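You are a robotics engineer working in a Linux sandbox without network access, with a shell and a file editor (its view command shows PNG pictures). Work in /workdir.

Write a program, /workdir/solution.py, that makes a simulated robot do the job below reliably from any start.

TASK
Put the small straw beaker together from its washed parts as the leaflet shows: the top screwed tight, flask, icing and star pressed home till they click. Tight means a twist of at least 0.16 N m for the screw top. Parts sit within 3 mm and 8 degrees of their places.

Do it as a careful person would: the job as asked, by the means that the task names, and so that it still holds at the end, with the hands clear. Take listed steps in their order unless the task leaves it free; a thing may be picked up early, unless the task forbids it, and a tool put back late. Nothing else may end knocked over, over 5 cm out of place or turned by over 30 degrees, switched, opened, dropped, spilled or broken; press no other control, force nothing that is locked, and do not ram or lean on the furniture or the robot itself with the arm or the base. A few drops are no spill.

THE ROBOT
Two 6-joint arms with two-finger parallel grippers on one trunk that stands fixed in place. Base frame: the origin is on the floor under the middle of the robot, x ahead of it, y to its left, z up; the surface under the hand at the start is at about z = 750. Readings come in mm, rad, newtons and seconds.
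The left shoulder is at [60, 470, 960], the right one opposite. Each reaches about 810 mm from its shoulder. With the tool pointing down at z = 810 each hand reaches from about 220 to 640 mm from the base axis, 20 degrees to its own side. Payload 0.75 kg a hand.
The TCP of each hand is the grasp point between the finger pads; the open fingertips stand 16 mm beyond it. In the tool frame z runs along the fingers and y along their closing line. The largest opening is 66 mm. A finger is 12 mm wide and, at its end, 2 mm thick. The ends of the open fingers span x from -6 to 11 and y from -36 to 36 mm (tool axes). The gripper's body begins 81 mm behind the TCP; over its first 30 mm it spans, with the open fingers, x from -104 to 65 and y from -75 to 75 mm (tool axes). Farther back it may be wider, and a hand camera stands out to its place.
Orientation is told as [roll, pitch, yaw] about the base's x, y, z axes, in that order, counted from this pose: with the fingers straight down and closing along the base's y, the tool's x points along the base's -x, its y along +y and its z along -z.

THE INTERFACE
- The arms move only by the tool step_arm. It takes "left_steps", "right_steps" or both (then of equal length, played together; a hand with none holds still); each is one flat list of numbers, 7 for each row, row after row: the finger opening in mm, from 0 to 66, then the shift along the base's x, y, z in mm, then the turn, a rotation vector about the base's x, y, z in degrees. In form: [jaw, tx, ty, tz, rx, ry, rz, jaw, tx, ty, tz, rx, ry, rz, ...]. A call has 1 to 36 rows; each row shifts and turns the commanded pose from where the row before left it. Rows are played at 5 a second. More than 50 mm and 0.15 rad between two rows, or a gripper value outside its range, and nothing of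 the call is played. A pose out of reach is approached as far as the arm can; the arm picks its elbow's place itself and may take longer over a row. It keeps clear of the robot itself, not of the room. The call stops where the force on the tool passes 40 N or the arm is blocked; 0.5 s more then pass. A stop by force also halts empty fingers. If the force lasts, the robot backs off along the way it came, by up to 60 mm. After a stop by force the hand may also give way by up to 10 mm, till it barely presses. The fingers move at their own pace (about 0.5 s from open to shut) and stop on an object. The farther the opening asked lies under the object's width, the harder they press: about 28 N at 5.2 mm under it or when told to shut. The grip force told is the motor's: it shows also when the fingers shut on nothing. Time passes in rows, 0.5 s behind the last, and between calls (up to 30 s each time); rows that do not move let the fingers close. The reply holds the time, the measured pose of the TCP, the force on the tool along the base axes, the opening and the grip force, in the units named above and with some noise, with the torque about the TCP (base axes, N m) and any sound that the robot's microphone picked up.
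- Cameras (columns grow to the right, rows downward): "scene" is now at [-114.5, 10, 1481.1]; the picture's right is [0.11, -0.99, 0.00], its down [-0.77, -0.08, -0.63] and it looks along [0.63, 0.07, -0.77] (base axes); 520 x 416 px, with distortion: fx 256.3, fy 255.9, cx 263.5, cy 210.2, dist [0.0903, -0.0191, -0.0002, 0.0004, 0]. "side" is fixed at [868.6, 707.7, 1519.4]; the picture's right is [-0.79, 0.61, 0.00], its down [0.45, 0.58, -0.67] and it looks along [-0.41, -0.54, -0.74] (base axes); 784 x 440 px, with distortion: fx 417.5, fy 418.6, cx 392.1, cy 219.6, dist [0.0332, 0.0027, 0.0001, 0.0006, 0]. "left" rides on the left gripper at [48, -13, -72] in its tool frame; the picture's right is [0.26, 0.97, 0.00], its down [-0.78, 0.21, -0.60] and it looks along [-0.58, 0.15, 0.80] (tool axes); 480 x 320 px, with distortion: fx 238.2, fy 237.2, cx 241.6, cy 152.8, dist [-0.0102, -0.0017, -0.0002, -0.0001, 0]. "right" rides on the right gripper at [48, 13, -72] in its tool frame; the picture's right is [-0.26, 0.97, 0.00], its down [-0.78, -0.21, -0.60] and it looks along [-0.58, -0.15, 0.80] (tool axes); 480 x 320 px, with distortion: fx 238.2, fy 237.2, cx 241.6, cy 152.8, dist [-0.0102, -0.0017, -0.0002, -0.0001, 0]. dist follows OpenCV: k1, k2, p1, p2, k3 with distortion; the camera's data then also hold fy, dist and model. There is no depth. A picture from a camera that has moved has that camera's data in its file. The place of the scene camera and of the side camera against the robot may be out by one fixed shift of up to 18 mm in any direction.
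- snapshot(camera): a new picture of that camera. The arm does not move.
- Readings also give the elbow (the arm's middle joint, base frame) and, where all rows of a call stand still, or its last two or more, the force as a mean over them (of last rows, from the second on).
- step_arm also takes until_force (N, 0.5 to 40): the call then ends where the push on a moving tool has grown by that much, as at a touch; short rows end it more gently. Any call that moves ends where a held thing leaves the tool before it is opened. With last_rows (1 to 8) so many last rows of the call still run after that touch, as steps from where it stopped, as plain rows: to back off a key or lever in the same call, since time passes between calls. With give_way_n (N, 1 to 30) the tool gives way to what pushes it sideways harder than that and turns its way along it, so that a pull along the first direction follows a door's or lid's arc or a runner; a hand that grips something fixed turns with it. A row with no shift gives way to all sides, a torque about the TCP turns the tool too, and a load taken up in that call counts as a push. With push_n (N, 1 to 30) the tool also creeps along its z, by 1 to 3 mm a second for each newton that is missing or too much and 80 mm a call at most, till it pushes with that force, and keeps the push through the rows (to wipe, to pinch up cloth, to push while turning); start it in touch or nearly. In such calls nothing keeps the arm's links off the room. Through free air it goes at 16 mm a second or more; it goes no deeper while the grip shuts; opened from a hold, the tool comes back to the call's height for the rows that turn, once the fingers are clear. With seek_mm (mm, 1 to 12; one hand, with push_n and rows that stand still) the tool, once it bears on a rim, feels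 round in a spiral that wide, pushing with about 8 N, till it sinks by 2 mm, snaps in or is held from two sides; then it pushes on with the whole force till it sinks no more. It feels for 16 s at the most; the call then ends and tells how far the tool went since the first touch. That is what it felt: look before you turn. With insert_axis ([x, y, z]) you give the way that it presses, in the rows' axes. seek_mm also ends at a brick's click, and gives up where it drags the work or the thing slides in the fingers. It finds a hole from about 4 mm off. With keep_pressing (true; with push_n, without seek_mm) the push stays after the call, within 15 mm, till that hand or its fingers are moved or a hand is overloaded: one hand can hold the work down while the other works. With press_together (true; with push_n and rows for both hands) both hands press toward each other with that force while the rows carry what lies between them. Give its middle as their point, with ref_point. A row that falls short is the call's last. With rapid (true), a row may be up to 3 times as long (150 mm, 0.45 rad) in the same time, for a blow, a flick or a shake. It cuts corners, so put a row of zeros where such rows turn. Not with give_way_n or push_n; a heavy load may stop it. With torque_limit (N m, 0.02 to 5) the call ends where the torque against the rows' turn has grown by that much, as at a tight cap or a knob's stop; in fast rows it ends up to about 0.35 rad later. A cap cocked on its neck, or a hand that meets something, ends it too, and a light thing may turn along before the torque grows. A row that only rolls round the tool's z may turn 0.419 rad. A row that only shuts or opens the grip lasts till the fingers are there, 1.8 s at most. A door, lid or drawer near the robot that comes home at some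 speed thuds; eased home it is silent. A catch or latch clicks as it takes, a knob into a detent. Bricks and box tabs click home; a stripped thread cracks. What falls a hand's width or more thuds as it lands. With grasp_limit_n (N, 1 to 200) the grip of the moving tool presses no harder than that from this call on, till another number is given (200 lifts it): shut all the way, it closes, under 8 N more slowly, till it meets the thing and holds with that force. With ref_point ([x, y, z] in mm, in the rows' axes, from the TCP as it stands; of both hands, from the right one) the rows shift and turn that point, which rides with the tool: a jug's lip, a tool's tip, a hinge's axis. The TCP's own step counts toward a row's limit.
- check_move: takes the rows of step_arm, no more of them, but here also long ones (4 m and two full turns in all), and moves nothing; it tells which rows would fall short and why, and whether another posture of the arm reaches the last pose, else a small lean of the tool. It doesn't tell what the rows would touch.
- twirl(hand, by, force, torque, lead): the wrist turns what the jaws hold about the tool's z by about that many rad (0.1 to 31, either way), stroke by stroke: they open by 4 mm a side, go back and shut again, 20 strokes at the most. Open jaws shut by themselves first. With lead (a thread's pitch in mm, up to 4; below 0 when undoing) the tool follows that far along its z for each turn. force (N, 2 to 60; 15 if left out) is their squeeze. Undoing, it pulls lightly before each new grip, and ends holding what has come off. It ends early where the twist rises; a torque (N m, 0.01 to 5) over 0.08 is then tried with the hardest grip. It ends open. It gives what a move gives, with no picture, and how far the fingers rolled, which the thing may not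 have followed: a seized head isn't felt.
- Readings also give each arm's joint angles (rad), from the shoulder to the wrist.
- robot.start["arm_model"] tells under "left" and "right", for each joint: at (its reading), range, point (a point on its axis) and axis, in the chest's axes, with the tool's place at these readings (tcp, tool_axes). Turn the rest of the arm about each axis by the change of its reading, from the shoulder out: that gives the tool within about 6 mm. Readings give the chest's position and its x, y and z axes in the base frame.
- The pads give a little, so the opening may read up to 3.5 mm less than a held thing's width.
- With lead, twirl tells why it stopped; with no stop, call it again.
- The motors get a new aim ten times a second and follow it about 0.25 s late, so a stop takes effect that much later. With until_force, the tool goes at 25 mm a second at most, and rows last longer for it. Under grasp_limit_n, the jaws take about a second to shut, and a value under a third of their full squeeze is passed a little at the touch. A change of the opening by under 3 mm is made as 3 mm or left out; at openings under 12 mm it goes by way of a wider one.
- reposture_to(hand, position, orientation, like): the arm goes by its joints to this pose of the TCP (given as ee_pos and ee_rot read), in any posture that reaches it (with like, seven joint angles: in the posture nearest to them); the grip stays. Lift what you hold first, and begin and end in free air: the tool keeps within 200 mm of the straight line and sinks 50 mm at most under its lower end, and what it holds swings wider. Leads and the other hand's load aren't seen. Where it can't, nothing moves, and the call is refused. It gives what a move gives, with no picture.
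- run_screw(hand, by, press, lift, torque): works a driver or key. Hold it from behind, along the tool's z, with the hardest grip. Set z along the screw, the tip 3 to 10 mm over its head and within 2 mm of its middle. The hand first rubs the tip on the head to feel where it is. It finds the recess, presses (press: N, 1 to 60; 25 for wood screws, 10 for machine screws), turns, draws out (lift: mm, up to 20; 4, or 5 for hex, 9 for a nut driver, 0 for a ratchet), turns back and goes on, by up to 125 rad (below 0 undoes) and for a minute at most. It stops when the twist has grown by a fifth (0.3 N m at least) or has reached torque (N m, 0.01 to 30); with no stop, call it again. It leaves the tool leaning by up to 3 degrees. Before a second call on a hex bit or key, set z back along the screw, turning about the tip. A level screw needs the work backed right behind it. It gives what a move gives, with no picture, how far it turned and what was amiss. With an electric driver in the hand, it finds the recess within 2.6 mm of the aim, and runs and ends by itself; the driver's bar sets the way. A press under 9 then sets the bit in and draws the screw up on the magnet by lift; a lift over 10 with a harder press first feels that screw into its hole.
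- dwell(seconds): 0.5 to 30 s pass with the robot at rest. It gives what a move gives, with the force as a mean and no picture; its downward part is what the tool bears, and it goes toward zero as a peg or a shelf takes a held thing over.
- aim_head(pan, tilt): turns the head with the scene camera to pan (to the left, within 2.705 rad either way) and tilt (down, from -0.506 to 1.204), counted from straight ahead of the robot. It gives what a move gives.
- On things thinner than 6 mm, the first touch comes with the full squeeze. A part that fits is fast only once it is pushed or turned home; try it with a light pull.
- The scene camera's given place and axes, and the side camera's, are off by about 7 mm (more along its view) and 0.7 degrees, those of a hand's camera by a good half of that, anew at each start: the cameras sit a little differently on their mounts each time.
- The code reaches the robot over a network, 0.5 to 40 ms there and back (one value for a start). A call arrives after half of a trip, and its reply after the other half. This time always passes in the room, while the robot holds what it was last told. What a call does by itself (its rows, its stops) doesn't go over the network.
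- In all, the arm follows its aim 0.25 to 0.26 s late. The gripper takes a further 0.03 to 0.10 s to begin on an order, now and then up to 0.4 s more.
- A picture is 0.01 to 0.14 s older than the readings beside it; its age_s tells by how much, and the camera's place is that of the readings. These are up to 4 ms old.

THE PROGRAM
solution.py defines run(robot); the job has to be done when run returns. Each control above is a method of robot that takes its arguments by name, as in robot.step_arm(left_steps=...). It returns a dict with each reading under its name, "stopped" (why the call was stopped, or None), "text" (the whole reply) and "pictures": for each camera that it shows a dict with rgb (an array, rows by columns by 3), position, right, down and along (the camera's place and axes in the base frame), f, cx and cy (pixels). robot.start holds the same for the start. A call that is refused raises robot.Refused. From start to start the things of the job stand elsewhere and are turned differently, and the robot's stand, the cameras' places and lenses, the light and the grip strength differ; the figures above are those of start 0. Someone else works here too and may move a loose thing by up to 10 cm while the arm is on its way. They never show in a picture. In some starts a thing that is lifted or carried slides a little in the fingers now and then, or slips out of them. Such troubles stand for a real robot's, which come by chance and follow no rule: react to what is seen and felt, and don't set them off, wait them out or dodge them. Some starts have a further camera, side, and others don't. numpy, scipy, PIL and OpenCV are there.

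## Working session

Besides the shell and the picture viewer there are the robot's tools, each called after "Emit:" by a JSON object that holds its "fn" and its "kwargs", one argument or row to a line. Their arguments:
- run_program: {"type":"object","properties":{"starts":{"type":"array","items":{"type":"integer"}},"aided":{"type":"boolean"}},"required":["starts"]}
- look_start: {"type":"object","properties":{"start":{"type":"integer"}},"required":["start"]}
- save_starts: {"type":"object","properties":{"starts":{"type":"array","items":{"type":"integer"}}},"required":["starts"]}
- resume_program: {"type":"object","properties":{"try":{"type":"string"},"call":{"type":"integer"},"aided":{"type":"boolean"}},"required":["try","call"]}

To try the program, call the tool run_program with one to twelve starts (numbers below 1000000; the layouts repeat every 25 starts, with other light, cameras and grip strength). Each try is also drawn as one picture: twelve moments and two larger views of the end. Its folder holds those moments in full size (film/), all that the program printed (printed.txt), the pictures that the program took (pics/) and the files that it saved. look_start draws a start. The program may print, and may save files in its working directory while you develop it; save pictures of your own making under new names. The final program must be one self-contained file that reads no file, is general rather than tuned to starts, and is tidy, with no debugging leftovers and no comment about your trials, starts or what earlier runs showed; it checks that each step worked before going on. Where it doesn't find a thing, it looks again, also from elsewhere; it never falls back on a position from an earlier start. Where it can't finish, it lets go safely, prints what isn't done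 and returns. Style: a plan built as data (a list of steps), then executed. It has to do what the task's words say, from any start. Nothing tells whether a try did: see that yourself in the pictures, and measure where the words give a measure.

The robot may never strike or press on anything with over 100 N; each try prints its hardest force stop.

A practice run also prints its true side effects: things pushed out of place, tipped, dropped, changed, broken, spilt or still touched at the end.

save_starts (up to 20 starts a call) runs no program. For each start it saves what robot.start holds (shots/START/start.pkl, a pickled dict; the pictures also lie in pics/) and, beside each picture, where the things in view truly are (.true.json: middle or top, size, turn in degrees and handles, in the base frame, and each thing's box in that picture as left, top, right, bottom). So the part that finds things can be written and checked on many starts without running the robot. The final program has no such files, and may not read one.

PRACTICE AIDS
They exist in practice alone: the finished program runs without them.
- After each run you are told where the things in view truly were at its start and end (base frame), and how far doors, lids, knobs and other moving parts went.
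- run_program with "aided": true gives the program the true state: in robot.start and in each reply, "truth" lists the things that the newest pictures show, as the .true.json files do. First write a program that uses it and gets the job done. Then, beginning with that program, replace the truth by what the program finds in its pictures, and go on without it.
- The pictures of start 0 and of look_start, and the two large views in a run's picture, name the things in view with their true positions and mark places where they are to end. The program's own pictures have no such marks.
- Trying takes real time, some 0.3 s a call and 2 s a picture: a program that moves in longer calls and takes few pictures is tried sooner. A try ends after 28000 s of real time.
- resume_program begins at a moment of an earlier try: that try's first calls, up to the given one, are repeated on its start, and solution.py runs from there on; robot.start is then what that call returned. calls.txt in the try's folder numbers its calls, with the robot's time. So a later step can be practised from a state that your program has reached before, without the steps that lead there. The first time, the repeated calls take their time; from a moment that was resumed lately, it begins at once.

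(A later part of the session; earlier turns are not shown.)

View /workdir/view/a.png

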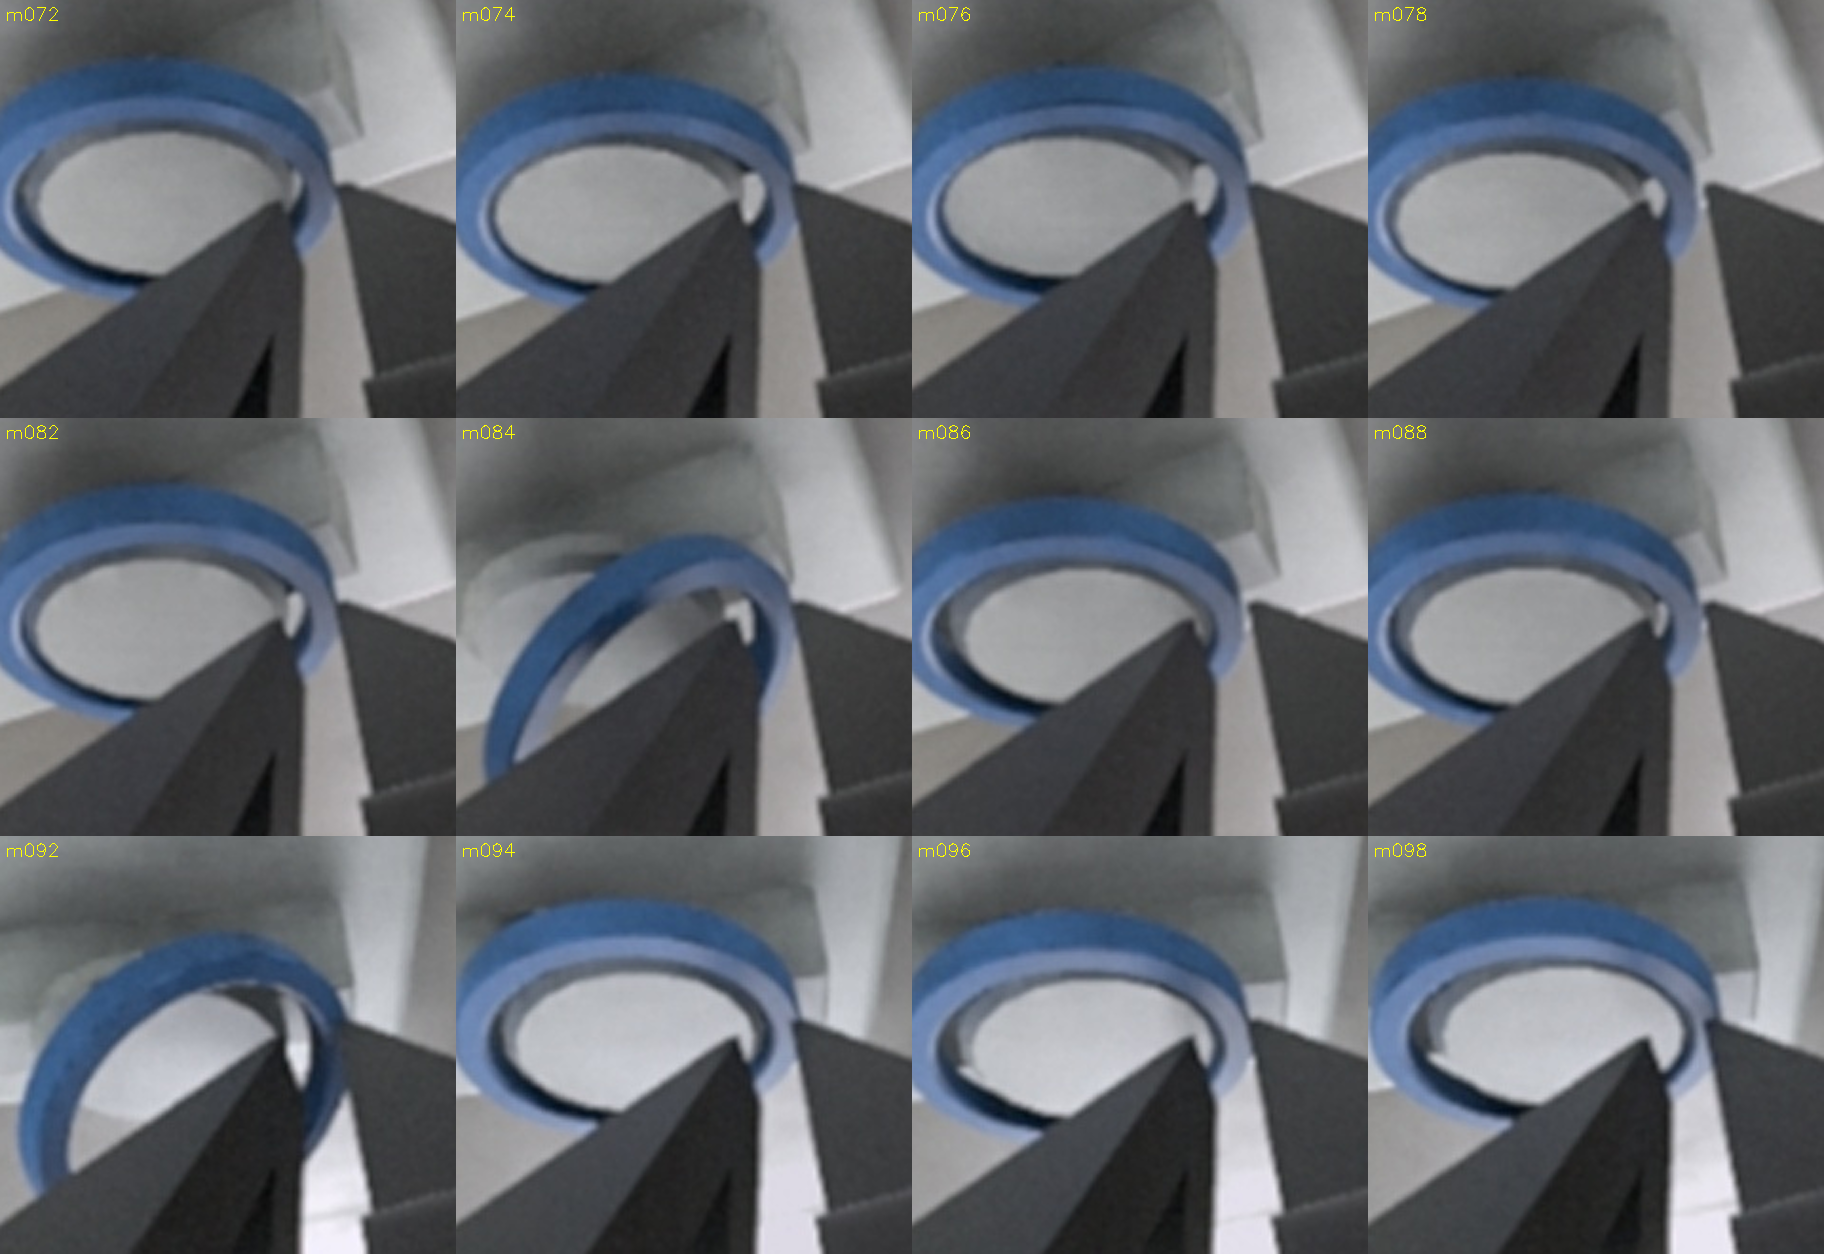

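```bash
cd /workdir && ls runs | tr '\n' ' '; echo; grep -l "pick seal" runs/*/notes.txt | head -30; for f in $(grep -l "pick seal" runs/*/notes.txt | head -14); do echo "-- $f"; grep -A400 "pick seal" $f | grep -E "pick seal| shut|seal at|SETBACK|seal attempt|misfit seal|left the tool" | head -9 | cut -c1-170; done; ls dev dev/bak
```

```text
003_start1 004_start3 005_start0 006_start0 006_start18 006_start25 007_start0 008_start0 009_start0 010_start0 011_start0 012_start0 013_start0 014_start0 015_start0 016_start0 017_start0 018_start0 018_start18 019_start0 020_start0 021_start0 022_start0 023_start0 024_start0 025_start0 026_start0 027_start0 028_start0 029_start0 030_start0 031_start0 032_start0 033_start0 034_start0 035_start101 035_start102 035_start103 036_start104 036_start105 036_start106 036_start107 036_start108 036_start109 036_start110 036_start111 036_start112 036_start113 036_start114 037_start110 038_start101 038_start102 038_start104 039_start110 040_start102 040_start103 040_start105 040_start123 041_start123 042_start106 042_start107 042_start108 042_start148 043_start148 044_start148 045_start148 046_start206 046_start209 046_start210 046_start211 047_start210 047_start212 047_start213 047_start214 047_start215 047_start216 047_start217 047_start219 
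runs/017_start0/notes.txt
runs/019_start0/notes.txt
runs/022_start0/notes.txt
runs/025_start0/notes.txt
runs/026_start0/notes.txt
runs/027_start0/notes.txt
runs/028_start0/notes.txt
runs/038_start101/notes.txt
runs/040_start102/notes.txt
runs/040_start103/notes.txt
runs/040_start105/notes.txt
runs/041_start123/notes.txt
runs/042_start106/notes.txt
runs/042_start107/notes.txt
runs/042_start108/notes.txt
runs/042_start148/notes.txt
runs/043_start148/notes.txt
runs/044_start148/notes.txt
runs/045_start148/notes.txt
runs/046_start206/notes.txt
runs/046_start209/notes.txt
runs/046_start211/notes.txt
runs/047_start210/notes.txt
runs/047_start212/notes.txt
runs/047_start213/notes.txt
runs/047_start214/notes.txt
runs/047_start215/notes.txt
runs/047_start216/notes.txt
runs/047_start217/notes.txt
runs/047_start219/notes.txt
-- runs/017_start0/notes.txt
422 pick seal right cost 2.1 open 65 tool z [ 0.42  0.28 -0.87] q [ 47.  52.  66. -15.  33.  23.]
432   m025 0.95 seal at [522.6 -28.8 772.2] tilt 0.5 d [ 0.4 -0.2  0.4] [ 0.3 -0.4  0.4] sq -0.00 true-est [ 0.5 -1.1 -0.6] tilt 0
448  shut 40.1 force 4.5 at (np.float64(0.18596434289817407), array([-0.46339218,  0.43683808, -0.05356439]), array([-0.00726866,  0.00781562, -0.00233731]))
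451   >> stopped in row 1 (right hand): the held thing left the tool; the commanded pose is now the measured one
<run_path>.Setback: the right arm was stopped: stopped in row 1 (right hand): the held thing left the tool; the commanded pose is now the measured one
-- runs/019_start0/notes.txt
380 pick seal right cost 2.1 open 65 tool z [ 0.42  0.28 -0.87] q [ 47.  52.  66. -15.  33.  23.]
391   m017 0.93 seal at [522.4 -28.6 772.1] tilt 0.4 d [ 0.3 -0.   0.3] [ 0.2 -0.3 -0.2] sq 0.00 true-est [ 0.6 -1.4 -0.5] tilt 0
403  shut 40.0 force 8.0 at (np.float64(-1.2288282804804496), array([ 0.13439657, -0.1697381 ,  0.00649186]))
406   >> stopped in row 1 (right hand): the held thing left the tool; the commanded pose is now the measured one
<run_path>.Setback: the right arm was stopped: stopped in row 1 (right hand): the held thing left the tool; the commanded pose is now the measured one
-- runs/022_start0/notes.txt
0 pick seal right cost 2.1 open 65 tool z [ 0.42  0.28 -0.87] q [ 47.  52.  66. -15.  33.  23.]
389   m001 0.93 seal at [522.4 -28.9 772.1] tilt 0.5 d [ 0.3 -0.3  0.3] [ 0.4 -0.2 -1.4] sq -0.00 true-est [ 0.6 -1.1 -0.5] tilt 0
405  shut 40.1 force 3.7 at (np.float64(0.4000419018099211), array([0.11348814, 1.21064184, 0.28285659]))
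417   >> stopped in row 1 (right hand): the held thing left the tool; the commanded pose is now the measured one
-- runs/025_start0/notes.txt
0 pick seal right cost 2.2 open 27.5 tool z [ 0.22  0.45 -0.87] q [ 43.  51.  66.  14.  36. -30.]
392   m001 0.93 seal at [522.7 -28.6 772.1] tilt 0.5 d [0.6 0.  0.3] [ 0.4 -0.2 -1.6] sq 0.00 true-est [ 0.3 -1.4 -0.5] tilt 0
415   m002 0.09 seal at [521.3 -30.6 808.3] tilt 4.9 d [ 1.6 -1.7  0.5] [0.1 4.5 0.1] sq -0.00 true-est [-1.4  4.4  1.3] tilt 23
-- runs/026_start0/notes.txt
0 pick seal right cost 2.2 open 27.5 tool z [ 0.22  0.45 -0.87] q [ 43.  51.  66.  14.  36. -30.]
391   m001 0.94 seal at [522.7 -28.6 772.2] tilt 0.1 d [ 0.6 -0.   0.5] [ 0.1 -0.1 -1.6] sq -0.00 true-est [ 0.3 -1.4 -0.6] tilt 0
410   m002 0.97 seal at [523.1 -27.6 814. ] tilt 4.6 d [ 0.  0. -0.] [-0.1 -0.1 -0. ] sq -0.00 true-est [ 2.7 -1.4 -1.4] tilt 5
430   m005 0.91 seal at [298.1  50.2 907.1] tilt 1.2 d [ 0.4 -0.3  0.6] [-0.4 -0.1  0.1] sq -0.00 true-est [ 2.9 -1.2  0.5] tilt 2
456  seal attempt 0: -0.4 of 3.4 left; [-0.1 -2.4  0. ]
464   m008 0.07 seal at [304.8  59.5 890.2] tilt 1.7 d [5.9 5.6 0.1] [ 0.  -0.3 -0.3] sq -0.00 true-est [ -3.8 -26.4  48.4] tilt 4
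-- runs/027_start0/notes.txt
0 pick seal right cost 2.2 open 27.5 tool z [ 0.22  0.45 -0.87] q [ 43.  51.  66.  14.  36. -30.]
391   m001 0.92 seal at [522.7 -28.6 771.9] tilt 0.4 d [0.6 0.1 0.2] [ 0.3 -0.3 -1.6] sq -0.00 true-est [ 0.3 -1.4 -0.3] tilt 0
410   m002 0.94 seal at [520.9 -28.1 813. ] tilt 4.3 d [-0. -0.  0.] [-0.2 -0.1 -0.1] sq -0.00 true-est [ 1.9 -1.9 -0.4] tilt 5
429   m005 0.94 seal at [298.4  51.3 911.1] tilt 1.4 d [ 0.6  0.2 -0.2] [-0.5  0.2  0.8] sq -0.00 true-est [ 2.5 -1.3  0.5] tilt 2
436  seal attempt 0: 0.4 of 0.9 left; [-0.1 -0.1  0. ]
442   m008 0.85 seal at [299.5  50.6 890.5] tilt 0.5 d [ 0.7 -1.2 -0.4] [-0.2 -0.8  1.1] sq -0.00 true-est [ 1.5 -0.6  1.1] tilt 0
-- runs/028_start0/notes.txt
0 pick seal right cost 2.2 open 27.5 tool z [ 0.22  0.45 -0.87] q [ 43.  51.  66.  14.  36. -30.]
392   m001 0.93 seal at [522.7 -28.7 772.2] tilt 0.2 d [ 0.5 -0.1  0.5] [ 0.2 -0.1 -0.8] sq 0.00 true-est [ 0.3 -1.3 -0.6] tilt 0
418   m002 0.95 seal at [522.5 -30.6 812.4] tilt 2.4 d [-0.1 -0.1  0.2] [ 0.3 -0.   0.3] sq -0.00 true-est [ 2.4 -1.4 -0.8] tilt 3
438   m005 0.94 seal at [297.5  51.6 910.8] tilt 0.9 d [ 0.6  0.1 -0. ] [-0.4  0.1  0.5] sq -0.00 true-est [ 3.5 -1.6 -0.2] tilt 2
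448  seal attempt 0: -0.9 of 0.9 left; [-0.6 -0.2  0. ]
454   m008 0.81 seal at [299.1  51.  889.8] tilt 0.3 d [-0.4 -0.8  0.3] [-0.  -0.1 -0.1] sq -0.00 true-est [ 1.9 -1.   1.8] tilt 0
454 misfit seal [-0.5  2.1  0.3]
476  shut 53.5 force 18.4 at (np.float64(0.5624549685607652), array([-2.42396565, -0.41827969, -0.37672816]))
497   m013 0.59 seal at [298.   50.7 890.7] tilt 0.3 d [-1.1 -0.3  0.9] [-0.1  0.   0.1] sq -0.00 true-est [ 3.  -0.7  0.9] tilt 0
-- runs/038_start101/notes.txt
443 pick seal left cost 2.3 direct True lean 30 open 27.5 tool z [ 0.36 -0.33 -0.87] q [42. 50. 66. -0. 34.  3.]
447   m059 0.00 seal at [517.4  33.3 771.8] tilt 1.0 d [0. 0. 0.] [0. 0. 0.] sq 0.00 true-est [ 0.6 -0.3 -0.2] tilt 0
467   m060 0.93 seal at [520.1  33.4 815.1] tilt 1.0 d [-0.1 -0.   0.2] [-0.1 -0.1 -0.4] sq -0.00 true-est [ 0.8  0.6 -0.5] tilt 1
483   m063 0.93 seal at [306.1  -1.  908.5] tilt 0.7 d [ 0.4  0.2 -0.9] [0.  0.4 0.1] sq -0.00 true-est [ 2.9 -1.   0.1] tilt 1
507  seal attempt 0: 0.5 of 0.9 left; [-0.4 -0.1  0. ]
514   m066 0.89 seal at [305.5  -3.  890.1] tilt 0.6 d [-0.8  0.6 -0.7] [-0.3 -0.1 -0.2] sq -0.00 true-est [ 1.5 -1.1  1.5] tilt 0
514 misfit seal [0.  1.  0.3 0. ]
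531  shut 53.9 force 17.4 at (np.float64(0.16783968210614644), array([-0.67287061,  0.74126248, -0.09769547]))
552   m071 0.80 seal at [305.5  -2.4 892.2] tilt 0.5 d [-0.2 -0.1  0.1] [-0.  -0.  -0.1] sq -0.00 true-est [ 1.5 -1.6 -0.6] tilt 0
-- runs/040_start102/notes.txt
827 pick seal left cost 1.9 direct True lean 30 open 27.5 tool z [ 0.35 -0.35 -0.87] q [46. 45. 78. -0. 28.  2.]
831   m101 0.90 seal at [471.4  23.8 773.5] tilt 1.3 d [-0.3  0.7  0.8] [-1.3 -0.5  1.8] sq -0.00 true-est [-7.4 -2.8 -1.9] tilt 0
847 SETBACK seal: the left arm was stopped: stopped in row 1 (left hand): the force on the tool passed its limit at 40 N (the readings are from after the stop); the comma
854 pick seal left cost 1.8 direct True lean 30 open 27.5 tool z [ 0.3  -0.42 -0.86] q [ 44.  45.  78.  12.  27. -17.]
856   m102 0.85 seal at [472.8  19.8 773.8] tilt 0.5 d [ 1.4 -4.   0.3] [ 0.7  0.2 -0.9] sq -0.00 true-est [-7.9 -2.8 -2.2] tilt 0
875   m103 0.97 seal at [473.2  20.6 813.7] tilt 3.5 d [ 0.1  0.  -0.2] [-0.5  0.1 -0.3] sq -0.00 true-est [-6.1 -3.5 -3.1] tilt 4
889   m106 0.86 seal at [292.4 -53.3 910.8] tilt 0.9 d [ 0.1 -0.  -0.1] [ 0.4  0.1 -0.8] sq -0.00 true-est [-6.4 -2.7 -2.2] tilt 1
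895  seal attempt 0: -0.1 of 0.9 left; [0.  0.1 0. ]
902   m109 0.90 seal at [294.7 -54.3 892.2] tilt 0.6 d [0.  0.8 0.1] [-0.2 -1.3 -0.3] sq -0.00 true-est [-6.6 -1.7 -0.6] tilt 0
-- runs/040_start103/notes.txt
585 pick seal right cost 2.0 direct True lean 30 open 17.5 tool z [ 0.29  0.4  -0.87] q [ 42.  43.  82.  11.  29. -20.]
592   m064 0.92 seal at [504.2 -79.3 773.2] tilt 0.5 d [0.2 0.5 0.5] [ 0.5 -0.8  0.5] sq -0.00 true-est [-3.2  0.3 -1.6] tilt 0
617   m065 0.95 seal at [503.5 -78.1 812. ] tilt 3.8 d [-0.1 -0.2  0.4] [-0.1  0.3 -0.7] sq -0.00 true-est [-4.6 -0.  -0.4] tilt 4
638   m068 0.93 seal at [300.3  37.9 910.2] tilt 1.3 d [ 0.4  0.9 -1.6] [-0.8 -0.2  0.6] sq 0.00 true-est [-2.3  1.1 -1.6] tilt 1
655  seal attempt 0: 1.3 of 0.9 left; [-0.3 -2.1  0. ]
662   m071 0.86 seal at [302.4  34.4 893. ] tilt 0.5 d [-0.  -3.8 -1.7] [-0.7 -0.4  1. ] sq -0.00 true-est [-1.4  0.6 -1.4] tilt 0
662 misfit seal [-0.6  0.8  0.2  0. ] support 0.86
686  shut 53.6 force 18.1 at (np.float64(-0.9369930101202193), array([0.79323334, 0.44649522, 0.09259705]))
708   m076 0.58 seal at [302.7  37.  893.7] tilt 0.2 d [ 0.1 -1.   0.1] [ 0.   0.  -0.4] sq -0.00 true-est [-1.7 -2.  -2.1] tilt 0
-- runs/040_start105/notes.txt
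897 pick seal right cost 2.2 direct True lean 30 open 17.5 tool z [ 0.32  0.37 -0.87] q [47. 53. 60.  2. 37.  2.]
905   m103 0.94 seal at [517.4  -5.7 772. ] tilt 0.2 d [-0.8 -0.2 -0.1] [ 0.1 -0.9  0.1] sq 0.00 true-est [-4.4  1.7 -0.4] tilt 0
932 SETBACK seal: the fingers missed
941 pick seal right cost 2.3 direct True lean 30 open 17.5 tool z [ 0.39  0.31 -0.87] q [49. 54. 59. -9. 37. 20.]
943   m104 0.17 seal at [511.4  -1.9 771.9] tilt 0.3 d [-6.   3.8 -0. ] [ 0.1  0.2 -0.4] sq -0.00 true-est [-14.4   9.9  -3.3] tilt 33
948 pick seal left cost 5.0 direct True lean 30 open 27.5 tool z [ 0.29 -0.79 -0.54] q [  37.   51.   82.   98.   29. -146.]
955   m107 0.93 seal at [503.5   3.8 769.9] tilt 33.3 d [ 0.6 -1.5  1.5] [-0.6 -0.4 -4.2] sq 0.00 true-est [-5.7  3.2 -0.9] tilt 33
976   m108 0.95 seal at [504.1   3.6 831.1] tilt 32.2 d [ 0.1  0.1 -0.4] [0.1 0.1 0.4] sq -0.00 true-est [-4.3 -0.6 -2.1] tilt 32
993   m111 0.85 seal at [318.7   1.7 908.5] tilt 0.6 d [ 0.1 -0.   0.3] [-0.1  0.4 -0. ] sq -0.00 true-est [-2.7 -0.7 -1.9] tilt 1
-- runs/041_start123/notes.txt
1107 pick seal right cost 2.0 direct True lean 30 open 17.5 tool z [ 0.35  0.34 -0.87] q [46. 45. 78. -2. 27.  7.]
1115   m050 0.92 seal at [501.3 -53.3 772.3] tilt 0.1 d [ 0.3  0.7 -0. ] [-0.1 -0.8 -0.9] sq -0.00 true-est [-1.3  1.3 -0.7] tilt 0
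1138   m051 0.95 seal at [503.7 -48.9 813.5] tilt 10.8 d [-0.2 -0.4  0.6] [ 0.4  0.1 -0.1] sq -0.00 true-est [-3.1  0.5 -0.9] tilt 11
1159   m054 0.75 seal at [300.5 -13.7 909.5] tilt 1.2 d [ 0.8  0.8 -1.6] [-1.4  0.   0.3] sq 0.00 true-est [ 0.5 -0.3 -0.9] tilt 2
1167  seal attempt 0: 0.1 of 0.9 left; [ 0.4 -0.3  0. ]
1173   m056 0.02 seal at [302.6 -15.  895.7] tilt 1.3 d [-0.2  1.1  3.9] [ 0.4  0.8 -0. ] sq 0.00 true-est [  9.4 -23.   39.9] tilt 4
1173 misfit seal [3.6 2.3 1.2 0. ] support 0.02
1185   m058 0.00 seal at [301.8 -13.9 891.5] tilt 0.3 d [-0.4 -0.6  0.6] [-0.  -0.3 -0.2] sq 0.00 true-est [ 145.2 -132.1 -117.9] tilt 93
1185   m058 0.00 seal at [301.7 -13.2 899.2] tilt 1.0 d [-0.7  0.1  0.2] [ 0.7 -0.2 -0.1] sq -0.00 true-est [ 145.3 -132.7 -125.6] tilt 93
-- runs/042_start106/notes.txt
461 pick seal right cost 2.1 direct True lean 30 open 27.5 tool z [ 0.23  0.43 -0.87] q [ 43.  49.  69.  13.  39. -28.]
468   m051 0.93 seal at [521.2 -44.1 772.4] tilt 0.3 d [ 0.3 -1.5 -0.3] [ 0.1 -1.   0.7] sq -0.00 true-est [-11.2  -0.9  -0.8] tilt 0
495 SETBACK seal: the fingers missed
505 pick seal right cost 2.1 direct True lean 30 open 17.5 tool z [ 0.37  0.33 -0.87] q [46. 49. 69. -8. 35.  9.]
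508   m052 0.90 seal at [521.9 -54.9 772.1] tilt 0.4 d [  0.7 -10.8  -0.3] [ 0.4 -0.4  2.2] sq 0.00 true-est [-10.9  -1.1  -0.5] tilt 0
530 SETBACK seal: the fingers missed
537 pick seal right cost 2.2 direct True lean 30 open 11.5 tool z [ 0.06  0.5  -0.86] q [ 37.  50.  67.  28.  48. -64.]
540   m053 0.05 seal at [522.5 -54.2 772. ] tilt 0.3 d [ 0.6  0.7 -0.1] [-0.2  0.3 -1.3] sq -0.00 true-est [-11.5   6.2  -1.4] tilt 38
643 SETBACK seal: the seal is not found where it was seen
-- runs/042_start107/notes.txt
489 pick seal left cost 2.1 direct True lean 30 open 27.5 tool z [ 0.4  -0.3  -0.87] q [ 49.  50.  66. -11.  35.  19.]
493   m056 0.92 seal at [478.4 -11.  771.7] tilt 0.8 d [-0.9  1.6  0.2] [-0.8 -0.2 -0.7] sq -0.00 true-est [-1.4 -1.1 -0.1] tilt 0
507 SETBACK seal: the fingers missed
514 pick seal left cost 2.1 direct True lean 30 open 27.5 tool z [ 0.34 -0.38 -0.86] q [47. 50. 67.  1. 32. -2.]
516   m057 0.26 seal at [478.8  -7.4 771.6] tilt 1.0 d [ 0.4  3.6 -0. ] [-0.2 -0.   0.8] sq -0.00 true-est [ 0.2  1.4 -1. ] tilt 43
516 SETBACK seal: no hand can take the seal to its place
587 pick seal left cost 5.3 direct True lean 30 open 11.5 tool z [ 0.26 -0.32 -0.91] q [ 48.  49.  71.   3.  36. 103.]
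604   m072 0.91 seal at [480.4  -5.7 769.9] tilt 43.0 d [-1.   2.1  0.5] [ 0.8 -0.  -0.4] sq 0.00 true-est [-1.6 -1.9  1.3] tilt 43
623   m073 0.85 seal at [477.4  -1.2 822.8] tilt 42.4 d [-0.  -0.   0.1] [-0.  -0.2 -0.3] sq -0.00 true-est [-1.5 -2.4  1.4] tilt 43
dev:
all.sh
an8.py
an8b.py
an9.py
bak
build.py
c1.py
core.py
cover.py
ct1.py
dt.py
e1.py
ed.py
exp8.py
exp9.py
fing.py
fitboard.py
fitkin.py
fitshape.py
fk2.py
fk3.py
fk4.py
hooks.py
k.sh
kin0.py
lag.py
lib0.py
m.sh
mont.py
n.sh
off.py
plantest.py
pt.sh
run_dev.py
sd.py
shapes.py
sv.py
t1.py
t2.py
t3.py
t4.py
t5.py
t6.py
top.py
tri.py
truth.py
v1.py
v2.py
x_band.py
x_fric.py
x_hull.py
x_seal.py
x_sieve.py
x_survey.py
x_yaw.py
zoom.py

dev/bak:
src_042
src_045
src_047
```

```bash
cd /workdir && cat dev/x_seal.py; for r in 022 023 024; do echo "-- $r"; ls runs/${r}_start0 | tr '\n' ' '; grep -v "glide" runs/${r}_start0/notes.txt | cut -c1-230 | head -50; done
```

```text
def run(robot):
  try:
    job=load_job(robot,RESUME); step=PLAN[len(job.built)]
    job.achieve(step); save_state(job,'top')
  except Exception: note(traceback.format_exc()); print(traceback.format_exc()[-400:])
-- 022
calls.txt film film.png joints.pkl m001_0_seal.jpg notes.txt pics printed.txt solution.py state_seal.pkl views.pkl 0 == seal call 352 cpu 0
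0 pick seal right cost 2.1 open 65 tool z [ 0.42  0.28 -0.87] q [ 47.  52.  66. -15.  33.  23.]
389   m001 0.93 seal at [522.4 -28.9 772.1] tilt 0.5 d [ 0.3 -0.3  0.3] [ 0.4 -0.2 -1.4] sq -0.00 true-est [ 0.6 -1.1 -0.5] tilt 0
405  shut 40.1 force 3.7 at (np.float64(0.4000419018099211), array([0.11348814, 1.21064184, 0.28285659]))
406    ease (np.float64(0.41324629654877754), array([ 1.57653378, -0.00319291,  0.        ])) w 40.3
407    ease (np.float64(-0.39285342506559573), array([ 1.07145593, -0.40485065,  0.        ])) w 40.1
408    ease (np.float64(-3.035640406400489), array([ 0.13495974, -1.12765981,  0.        ])) w 38.3
409    ease (np.float64(-3.278238595829862), array([ 0.42271996, -1.16159798,  0.        ])) w 39.4
410    ease (np.float64(-3.07821430443812), array([ 0.70044059, -0.81995161,  0.        ])) w 40.0
411    ease (np.float64(-2.8943641377099993), array([ 0.42749781, -0.13139692,  0.        ])) w 40.0
412    ease (np.float64(-3.176635888028727), array([0.00424612, 0.10520233, 0.        ])) w 40.0
413    ease (np.float64(-7.356490771029939), array([-1.28721515, -0.13726598,  0.        ])) w 39.2
414    ease (np.float64(-7.123289848548893), array([-1.20911747,  0.76491628,  0.        ])) w 39.8
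414    ease (np.float64(-6.931099032341422), array([-0.13085035,  0.98384677,  0.        ])) w 39.8
415    ease (np.float64(-8.20137876529941), array([-0.35180935,  1.4374265 ,  0.        ])) w 38.2
416    ease (np.float64(-9.014896258034923), array([-0.57025038,  0.92121206,  0.        ])) w 37.4
417   >> stopped in row 1 (right hand): the held thing left the tool; the commanded pose is now the measured one
417    ease (np.float64(-12.29669880231586), array([-0.53379963, -0.0405565 ,  0.        ])) w 30.4
418    ease (np.float64(-11.794565456521013), array([0.15045253, 0.34712418, 0.        ])) w 22.3
419 Traceback (most recent call last):
  File "solution.py", line 1498, in run
    save_state(job,step.part); job.carry_out(step)
                               ~~~~~~~~~~~~~^^^^^^
  File "solution.py", line 1329, in carry_out
    arm = self.pick(step.part, *self.places(step)).arm
          ~~~~~~~~~^^^^^^^^^^^^^^^^^^^^^^^^^^^^^^^
  File "solution.py", line 1220, in pick
    self.ease_off(arm)
    ~~~~~~~~~~~~~^^^^^
  File "solution.py", line 1246, in ease_off
    raise Setback("the seal did not come off its peg")
<run_path>.Setback: the seal did not come off its peg

-- 023
calls.txt film film.png joints.pkl m001_0_seal.jpg m002_shut 200 40.jpg m003_up.jpg m004_up2.jpg m005_back.jpg m006_end.jpg notes.txt pics printed.txt solution.py views.pkl 0 [ 0.41661219  0.27684352 -0.86590528]
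391   m001 0.91 seal at [522.2 -28.9 772.3] tilt 0.3 d [ 0.1 -0.3  0.6] [ 0.2 -0.2 -1.6] sq 0.00 true-est [ 0.8 -1.1 -0.7] tilt 0
402  shut 39.4 force 27.8 at (np.float64(0.46089201786307166), array([ 0.08954797, -0.0310652 ,  0.02094615]))
402   truth sieve [301.0, 51.0, 845.0] 0° [794.0, 896.0]
402 shut 200 40 w 39.4 F 27.8 tip [523.7 -27.8 771.7] truth [524.0, -30.0, 775.0] 1 [772.0, 778.0] board [556.0, -128.0, 791.0]
404   >> stopped in row 2 (right hand): the held thing left the tool; the commanded pose is now the measured one
404   truth sieve [301.0, 51.0, 845.0] 0° [794.0, 896.0]
404 up w 0.0 F 21.9 tip [519.5 -31.  798.4] truth [521.0, -22.0, 776.0] 32 [761.0, 790.0] board [555.0, -129.0, 791.0]
410   truth sieve [301.0, 51.0, 845.0] 0° [794.0, 896.0]
410 up2 w 0.0 F 22.1 tip [523.8 -27.3 790.9] truth [524.0, -20.0, 772.0] 35 [754.0, 789.0] board [555.0, -129.0, 791.0]
415   truth sieve [301.0, 51.0, 845.0] 0° [794.0, 896.0]
415 back w 59.8 F 0.1 tip [512.8 -34.4 809.7] truth [524.0, -20.0, 772.0] 35 [754.0, 789.0] board [555.0, -129.0, 791.0]
430  shut 32.2 force 27.9 at (np.float64(-0.5578035169160455), array([ 0.98078642, -0.59472949,  0.17799135]))
430 Traceback (most recent call last):
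  File "solution.py", line 1513, in run
    move.hold.grip.squeeze=force; job.close_on(arm,tool,move); st(f'shut {force} {pace}')
                                  ~~~~~~~~~~~~^^^^^^^^^^^^^^^
  File "solution.py", line 1187, in close_on
    raise Setback("the fingers missed")
<run_path>.Setback: the fingers missed

430   truth sieve [301.0, 51.0, 845.0] 0° [794.0, 896.0]
430 end w 32.2 F 27.9 tip [523.1 -27.1 770.6] truth [526.0, -25.0, 778.0] 73 [757.0, 799.0] board [555.0, -129.0, 791.0]
-- 024
calls.txt film film.png joints.pkl m001_0_seal.jpg m002_touch 2.6.jpg m003_half.jpg m004_down.jpg m005_shut.jpg m006_up.jpg m007_0_seal.jpg m008_0_seal.jpg m009_touch 3.0.jpg m010_half.jpg m011_down.jpg m012_shut.jpg m013_up.jpg m014_0_seal.jpg m015_0_seal.jpg m016_touch 2.5.jpg m017_half.jpg m018_down.jpg m019_shut.jpg m020_up.jpg m021_0_seal.jpg notes.txt pics printed.txt solution.py views.pkl 393   m001 0.95 seal at [522.8 -28.8 772.1] tilt 0.4 d [ 0.6 -0.2  0.3] [ 0.1 -0.4  0. ] sq 0.00 true-est [ 0.3 -1.2 -0.5] tilt 0
408    met at 2.6 push 10.4 free 2.1
408   truth sieve [301.0, 51.0, 845.0] 0° [794.0, 896.0]
408 touch 2.6 w 12.4 F 0.0 f [1.6 3.1 2.2] tip [509.9 -13.3 778.3] truth [523.0, -30.0, 774.0] 0 [772.0, 777.0] board [555.0, -128.0, 791.0]
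409   truth sieve [301.0, 51.0, 845.0] 0° [794.0, 896.0]
409 half w 4.9 F 0.0 f [1.1 1.8 4. ] tip [511.2 -14.8 778.1] truth [524.0, -30.0, 774.0] 0 [772.0, 777.0] board [555.0, -128.0, 791.0]
411   truth sieve [301.0, 51.0, 845.0] 0° [794.0, 896.0]
411 down w 4.9 F 0.1 f [-3.3 -3.  10.1] tip [511.4 -14.7 777.9] truth [524.0, -30.0, 774.0] 0 [772.0, 777.0] board [555.0, -128.0, 791.0]
412   truth sieve [301.0, 51.0, 845.0] 0° [794.0, 896.0]
412 shut w 2.0 F 28.2 f [-3.1 -2.2  8.6] tip [511.7 -13.7 777. ] truth [524.0, -30.0, 775.0] 1 [772.0, 778.0] board [556.0, -128.0, 791.0]
418   truth sieve [301.0, 51.0, 845.0] 0° [794.0, 896.0]
418 up w 2.0 F 28.4 f [-1.4 -1.7 -0.7] tip [512.  -13.3 794.6] truth [525.0, -29.0, 792.0] 1 [789.0, 795.0] board [555.0, -129.0, 791.0]
418   m007 0.96 seal at [525.  -26.7 789.5] tilt 1.2 d [-2.4  0.2  2.1] [-0.  -0.8  0.1] sq -0.04 true-est [ 0.  -2.3  0.1] tilt 1
434   m008 0.90 seal at [520.7 -31.8 772.3] tilt 0.7 d [-2.1 -3.   0.3] [-0.6 -0.1 -1.2] sq 0.00 true-est [ 1.3 -0.2 -0.7] tilt 0
447    met at 3.0 push 5.0 free 0.9
447   truth sieve [301.0, 51.0, 845.0] 0° [794.0, 896.0]
447 touch 3.0 w 12.8 F 0.0 f [1.6 1.7 1.3] tip [508.6 -16.  778.4] truth [522.0, -32.0, 774.0] 0 [772.0, 777.0] board [555.0, -129.0, 791.0]
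448   truth sieve [301.0, 51.0, 845.0] 0° [794.0, 896.0]
448 half w 5.6 F 1.0 f [1.4 1.  3. ] tip [509.3 -16.4 778.2] truth [522.0, -32.0, 774.0] 0 [772.0, 777.0] board [555.0, -129.0, 791.0]
450   truth sieve [301.0, 51.0, 845.0] 0° [794.0, 896.0]
450 down w 5.4 F 0.3 f [-3.  -3.2  8.1] tip [509.6 -16.5 778.1] truth [522.0, -32.0, 774.0] 0 [772.0, 777.0] board [555.0, -129.0, 791.0]
451   truth sieve [301.0, 51.0, 845.0] 0° [794.0, 896.0]
451 shut w 2.0 F 28.3 f [-1.3 -1.3  6.8] tip [509.9 -15.9 777.4] truth [523.0, -32.0, 775.0] 1 [772.0, 777.0] board [555.0, -129.0, 791.0]
455   truth sieve [301.0, 51.0, 845.0] 0° [794.0, 896.0]
455 up w 2.0 F 27.3 f [ 2.7  2.7 -0.9] tip [510.7 -15.4 795.9] truth [524.0, -31.0, 793.0] 1 [790.0, 796.0] board [554.0, -129.0, 791.0]
455   m014 0.97 seal at [524.  -28.6 790.4] tilt 1.7 d [-4.1  0.3  1.9] [-0.6 -1.7  0.3] sq -0.04 true-est [-0.9 -3.3  0.2] tilt 1
474   m015 0.95 seal at [519.4 -32.4 772.3] tilt 1.3 d [-1.3 -0.6  0. ] [-0.6 -0.  -1.2] sq 0.00 true-est [ 0.7 -0.7 -0.7] tilt 0
489    met at 2.5 push 4.9 free 0.7
489   truth sieve [301.0, 51.0, 845.0] 0° [794.0, 896.0]
489 touch 2.5 w 12.8 F 0.1 f [-2.2 -1.8  1.4] tip [506.  -17.5 778.2] truth [520.0, -33.0, 774.0] 0 [772.0, 777.0] board [554.0, -129.0, 791.0]
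490   truth sieve [301.0, 51.0, 845.0] 0° [794.0, 896.0]
490 half w 5.2 F 0.0 f [-1.6 -1.7  0.9] tip [507.5 -19.2 778.4] truth [521.0, -33.0, 774.0] 0 [772.0, 777.0] board [554.0, -129.0, 791.0]
492   truth sieve [301.0, 51.0, 845.0] 0° [794.0, 896.0]
492 down w 5.2 F 0.0 f [-3.4 -1.4  5.4] tip [509.4 -18.1 778.1] truth [521.0, -33.0, 774.0] 0 [772.0, 777.0] board [554.0, -129.0, 791.0]
493   truth sieve [301.0, 51.0, 845.0] 0° [794.0, 896.0]
493 shut w 2.0 F 28.4 f [-1.8 -0.4  3.9] tip [509.2 -17.4 777.4] truth [522.0, -33.0, 775.0] 4 [771.0, 779.0] board [555.0, -130.0, 791.0]
498   truth sieve [301.0, 51.0, 845.0] 0° [794.0, 896.0]
498 up w 2.0 F 28.6 f [ 1.1  0.5 -1.1] tip [510.4 -17.  795.8] truth [524.0, -33.0, 791.0] 3 [787.0, 795.0] board [554.0, -131.0, 791.0]
498   m021 0.96 seal at [523.1 -30.3 789. ] tilt 3.2 d [-3.1 -1.   3. ] [-3.6 -0.5  2.7] sq -0.04 true-est [-0.2 -2.6 -0.4] tilt 3
```

```bash
cd /workdir && python - <<'EOF'
import cv2,glob,numpy as np
fs=sorted(glob.glob('/workdir/runs/023_start0/m00[1-6]*.jpg'))+[f for f in sorted(glob.glob('/workdir/runs/024_start0/m0*.jpg'))][1:7]
ims=[]
for f in fs:
    im=cv2.imread(f)[60:380,270:670]; im=cv2.resize(im,None,fx=1.15,fy=1.15,interpolation=cv2.INTER_CUBIC); cv2.putText(im,f[14:17]+f.split('/')[-1],(5,20),0,.6,(0,255,255),1); ims.append(im)
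cv2.imwrite('/workdir/view/a.png',np.vstack([np.hstack(ims[i:i+4]) for i in (0,4,8)]))
EOF
grep -n -B3 -A32 "def run" runs/023_start0/solution.py | tail -36; grep -n 'Part("seal"' -A3 runs/023_start0/solution.py; grep -n "def pinch" -A22 runs/042_start106/solution.py;  grep -n 'Part("seal"' -A3 runs/042_start106/solution.py
```

```text
1445-    c=np.array(t['centre']); yaw=t['yaw']*DEG; R=turn(yaw*Z)
1446-    if n=='leaflet': return frame([*(c-96.5*R[:,1])[:2],750],R)
--
1490-STOP=8
1491-RESUME='/workdir/runs/019_start0/state_seal.pkl'
1492-
1493:def run(robot):
1494-    try:
1495-        if RESUME: job=load_job(robot,RESUME)
1496-        else: job=Job(robot); job.survey()
1497-        for step in PLAN[len(job.built):STOP]:
1498-            save_state(job,step.part); job.carry_out(step)
1499-        save_state(job,'end')
1500-    except Exception:
1501-        note(traceback.format_exc()); print(traceback.format_exc()[-400:])
1502-
1503:def run(robot):
1504-  try:
1505-    job=load_job(robot,RESUME); arm=job.arms[1]
1506-    def st(tag):
1507-        peek(job,'right',tag); t=DBG['truth']['seal']; note(f"{tag} w {arm.posture.width} F {job.rig.reading['right_gripper_force']} tip {apply(arm.pose,[3.4,0,17.8]).round(1)} truth {t['centre']} {t['tilt']} {t['foot_top_z']} board {DBG['truth']['board']['centre']}")
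1508-    body=job.things['seal']; PARTS['seal'].grips=[Grip(2.4,41,4,6)]
1509-    move=best_grasp([arm],body,PARTS['seal'].grips,job.clouds('seal')); tool=body.pose@inverse(move.hold.pose); note(f"{tool[:3,2]}")
1510-    job.travel(arm,arm.solve(backed_off(tool,60))); seen=job.things['seal']=body.anew(LOOSE); job.measure([job.rig.view('right')],[seen])
1511-    tool=steadied(seen,body.pose)@inverse(move.hold.pose); pad=move.hold.grip.pad
1512-    for force,pace in ((200,40),(200,8),(14,40),(200,3)):
1513-        move.hold.grip.squeeze=force; job.close_on(arm,tool,move); st(f'shut {force} {pace}')
1514-        arm.nudge(pad,1.0*Z)
1515-        try: arm.follow([arm.solve(shifted(arm.links(arm.aim)[0],36*Z))],pace=pace,rest=1)
1516-        except Setback: pass
1517-        st('up')
1518-        arm.glide(shifted(tool,20*Z),Z,pad,within=3); st('up2')
1519-        if arm.posture.width>10:
1520-            arm.glide(shifted(tool,6*Z),-Z,pad,within=.6)
1521-        arm.set_jaw(60); arm.glide(backed_off(tool,40),-way_in(tool),pad,within=5); st('back')
1522-  except Exception: note(traceback.format_exc()); st('end')
300:    Part("seal", Mesh(ring(16.9, 20.4, 0, 4.8)), chroma((45, 100, 185)), reversible=True,
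301-         grips=[Grip(2.4, 41, 4, 6)], soft=True),
302-    Part("top", Mesh(lathe([(22, 0), (27.1, 0), (27.1, 27.4), (8.8, 27.4), (8.8, 39), (4, 39), (4, 24), (22, 24)])),
303-         chroma((135, 75, 42)), rests=(0, 90, 155), grips=[Grip(17, 54, 8, 20)]),
1801:    def pinch(self, arm, tool, move):
1802-        """Takes the seal by the top of its wall: the inner fingertip slides off the peg's edge into the gap."""
1803-        pad = move.hold.grip.pad
1804-        arm.jaw = 13
1805-        arm.glide(shifted(tool, 4 * Z), -Z, pad, within=0.7)
1806-        on_peg = arm.glide(shifted(tool, -PINCH * Z), -Z, pad, within=1, pace=2.5, feel=4)
1807-        deep = shifted(tool, -(PINCH + max(2 - on_peg, 0) * (on_peg > 0)) * Z)
1808-        arm.set_jaw(5)
1809-        for _ in range(6):
1810-            ahead = arm.miss(deep, pad, -Z)[0]
1811-            note(f"   pinch ahead {ahead:.1f} off {arm.miss(deep, pad, -Z)[1].round(1)} force {arm.force} width {arm.posture.width}")  #dbg
1812-            if abs(ahead) < 0.7:
1813-                break
1814-            arm.nudge(pad, -np.clip(0.8 * ahead, -1.5, 1.5) * Z)
1815-        arm.set_jaw(0)
1816-        note(f" pinched {arm.posture.width} at {arm.miss(tool, pad, -Z)[:2]}")  #dbg
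1817-        if not 1 < arm.posture.width < 6:
1818-            raise Setback("the fingers missed")
1819-
1820-    def pick(self, step):
1821-        """Takes up the step's part, or one that is in its way; gives the move."""
1822-        move, tool = self.approach(step)
1823-        arm, part = move.arm, move.part
323:    Part("seal", Mesh(ring(16.9, 20.4, 0, 4.8)), chroma((45, 100, 185)),
324-         grips=[Grip(8.2, 3.5, 0, 200, closing=20, leans=(30,), corner=4.1)]),
325-    Part("top", Mesh(lathe([(22, 0), (27.1, 0), (27.1, 27.4), (8.8, 27.4), (8.8, 39), (4, 39), (4, 24), (22, 24)])),
326-         chroma((135, 75, 42)), rests=(0, 90, 155), grips=[Grip(17, 54, 8, 20)]),
```

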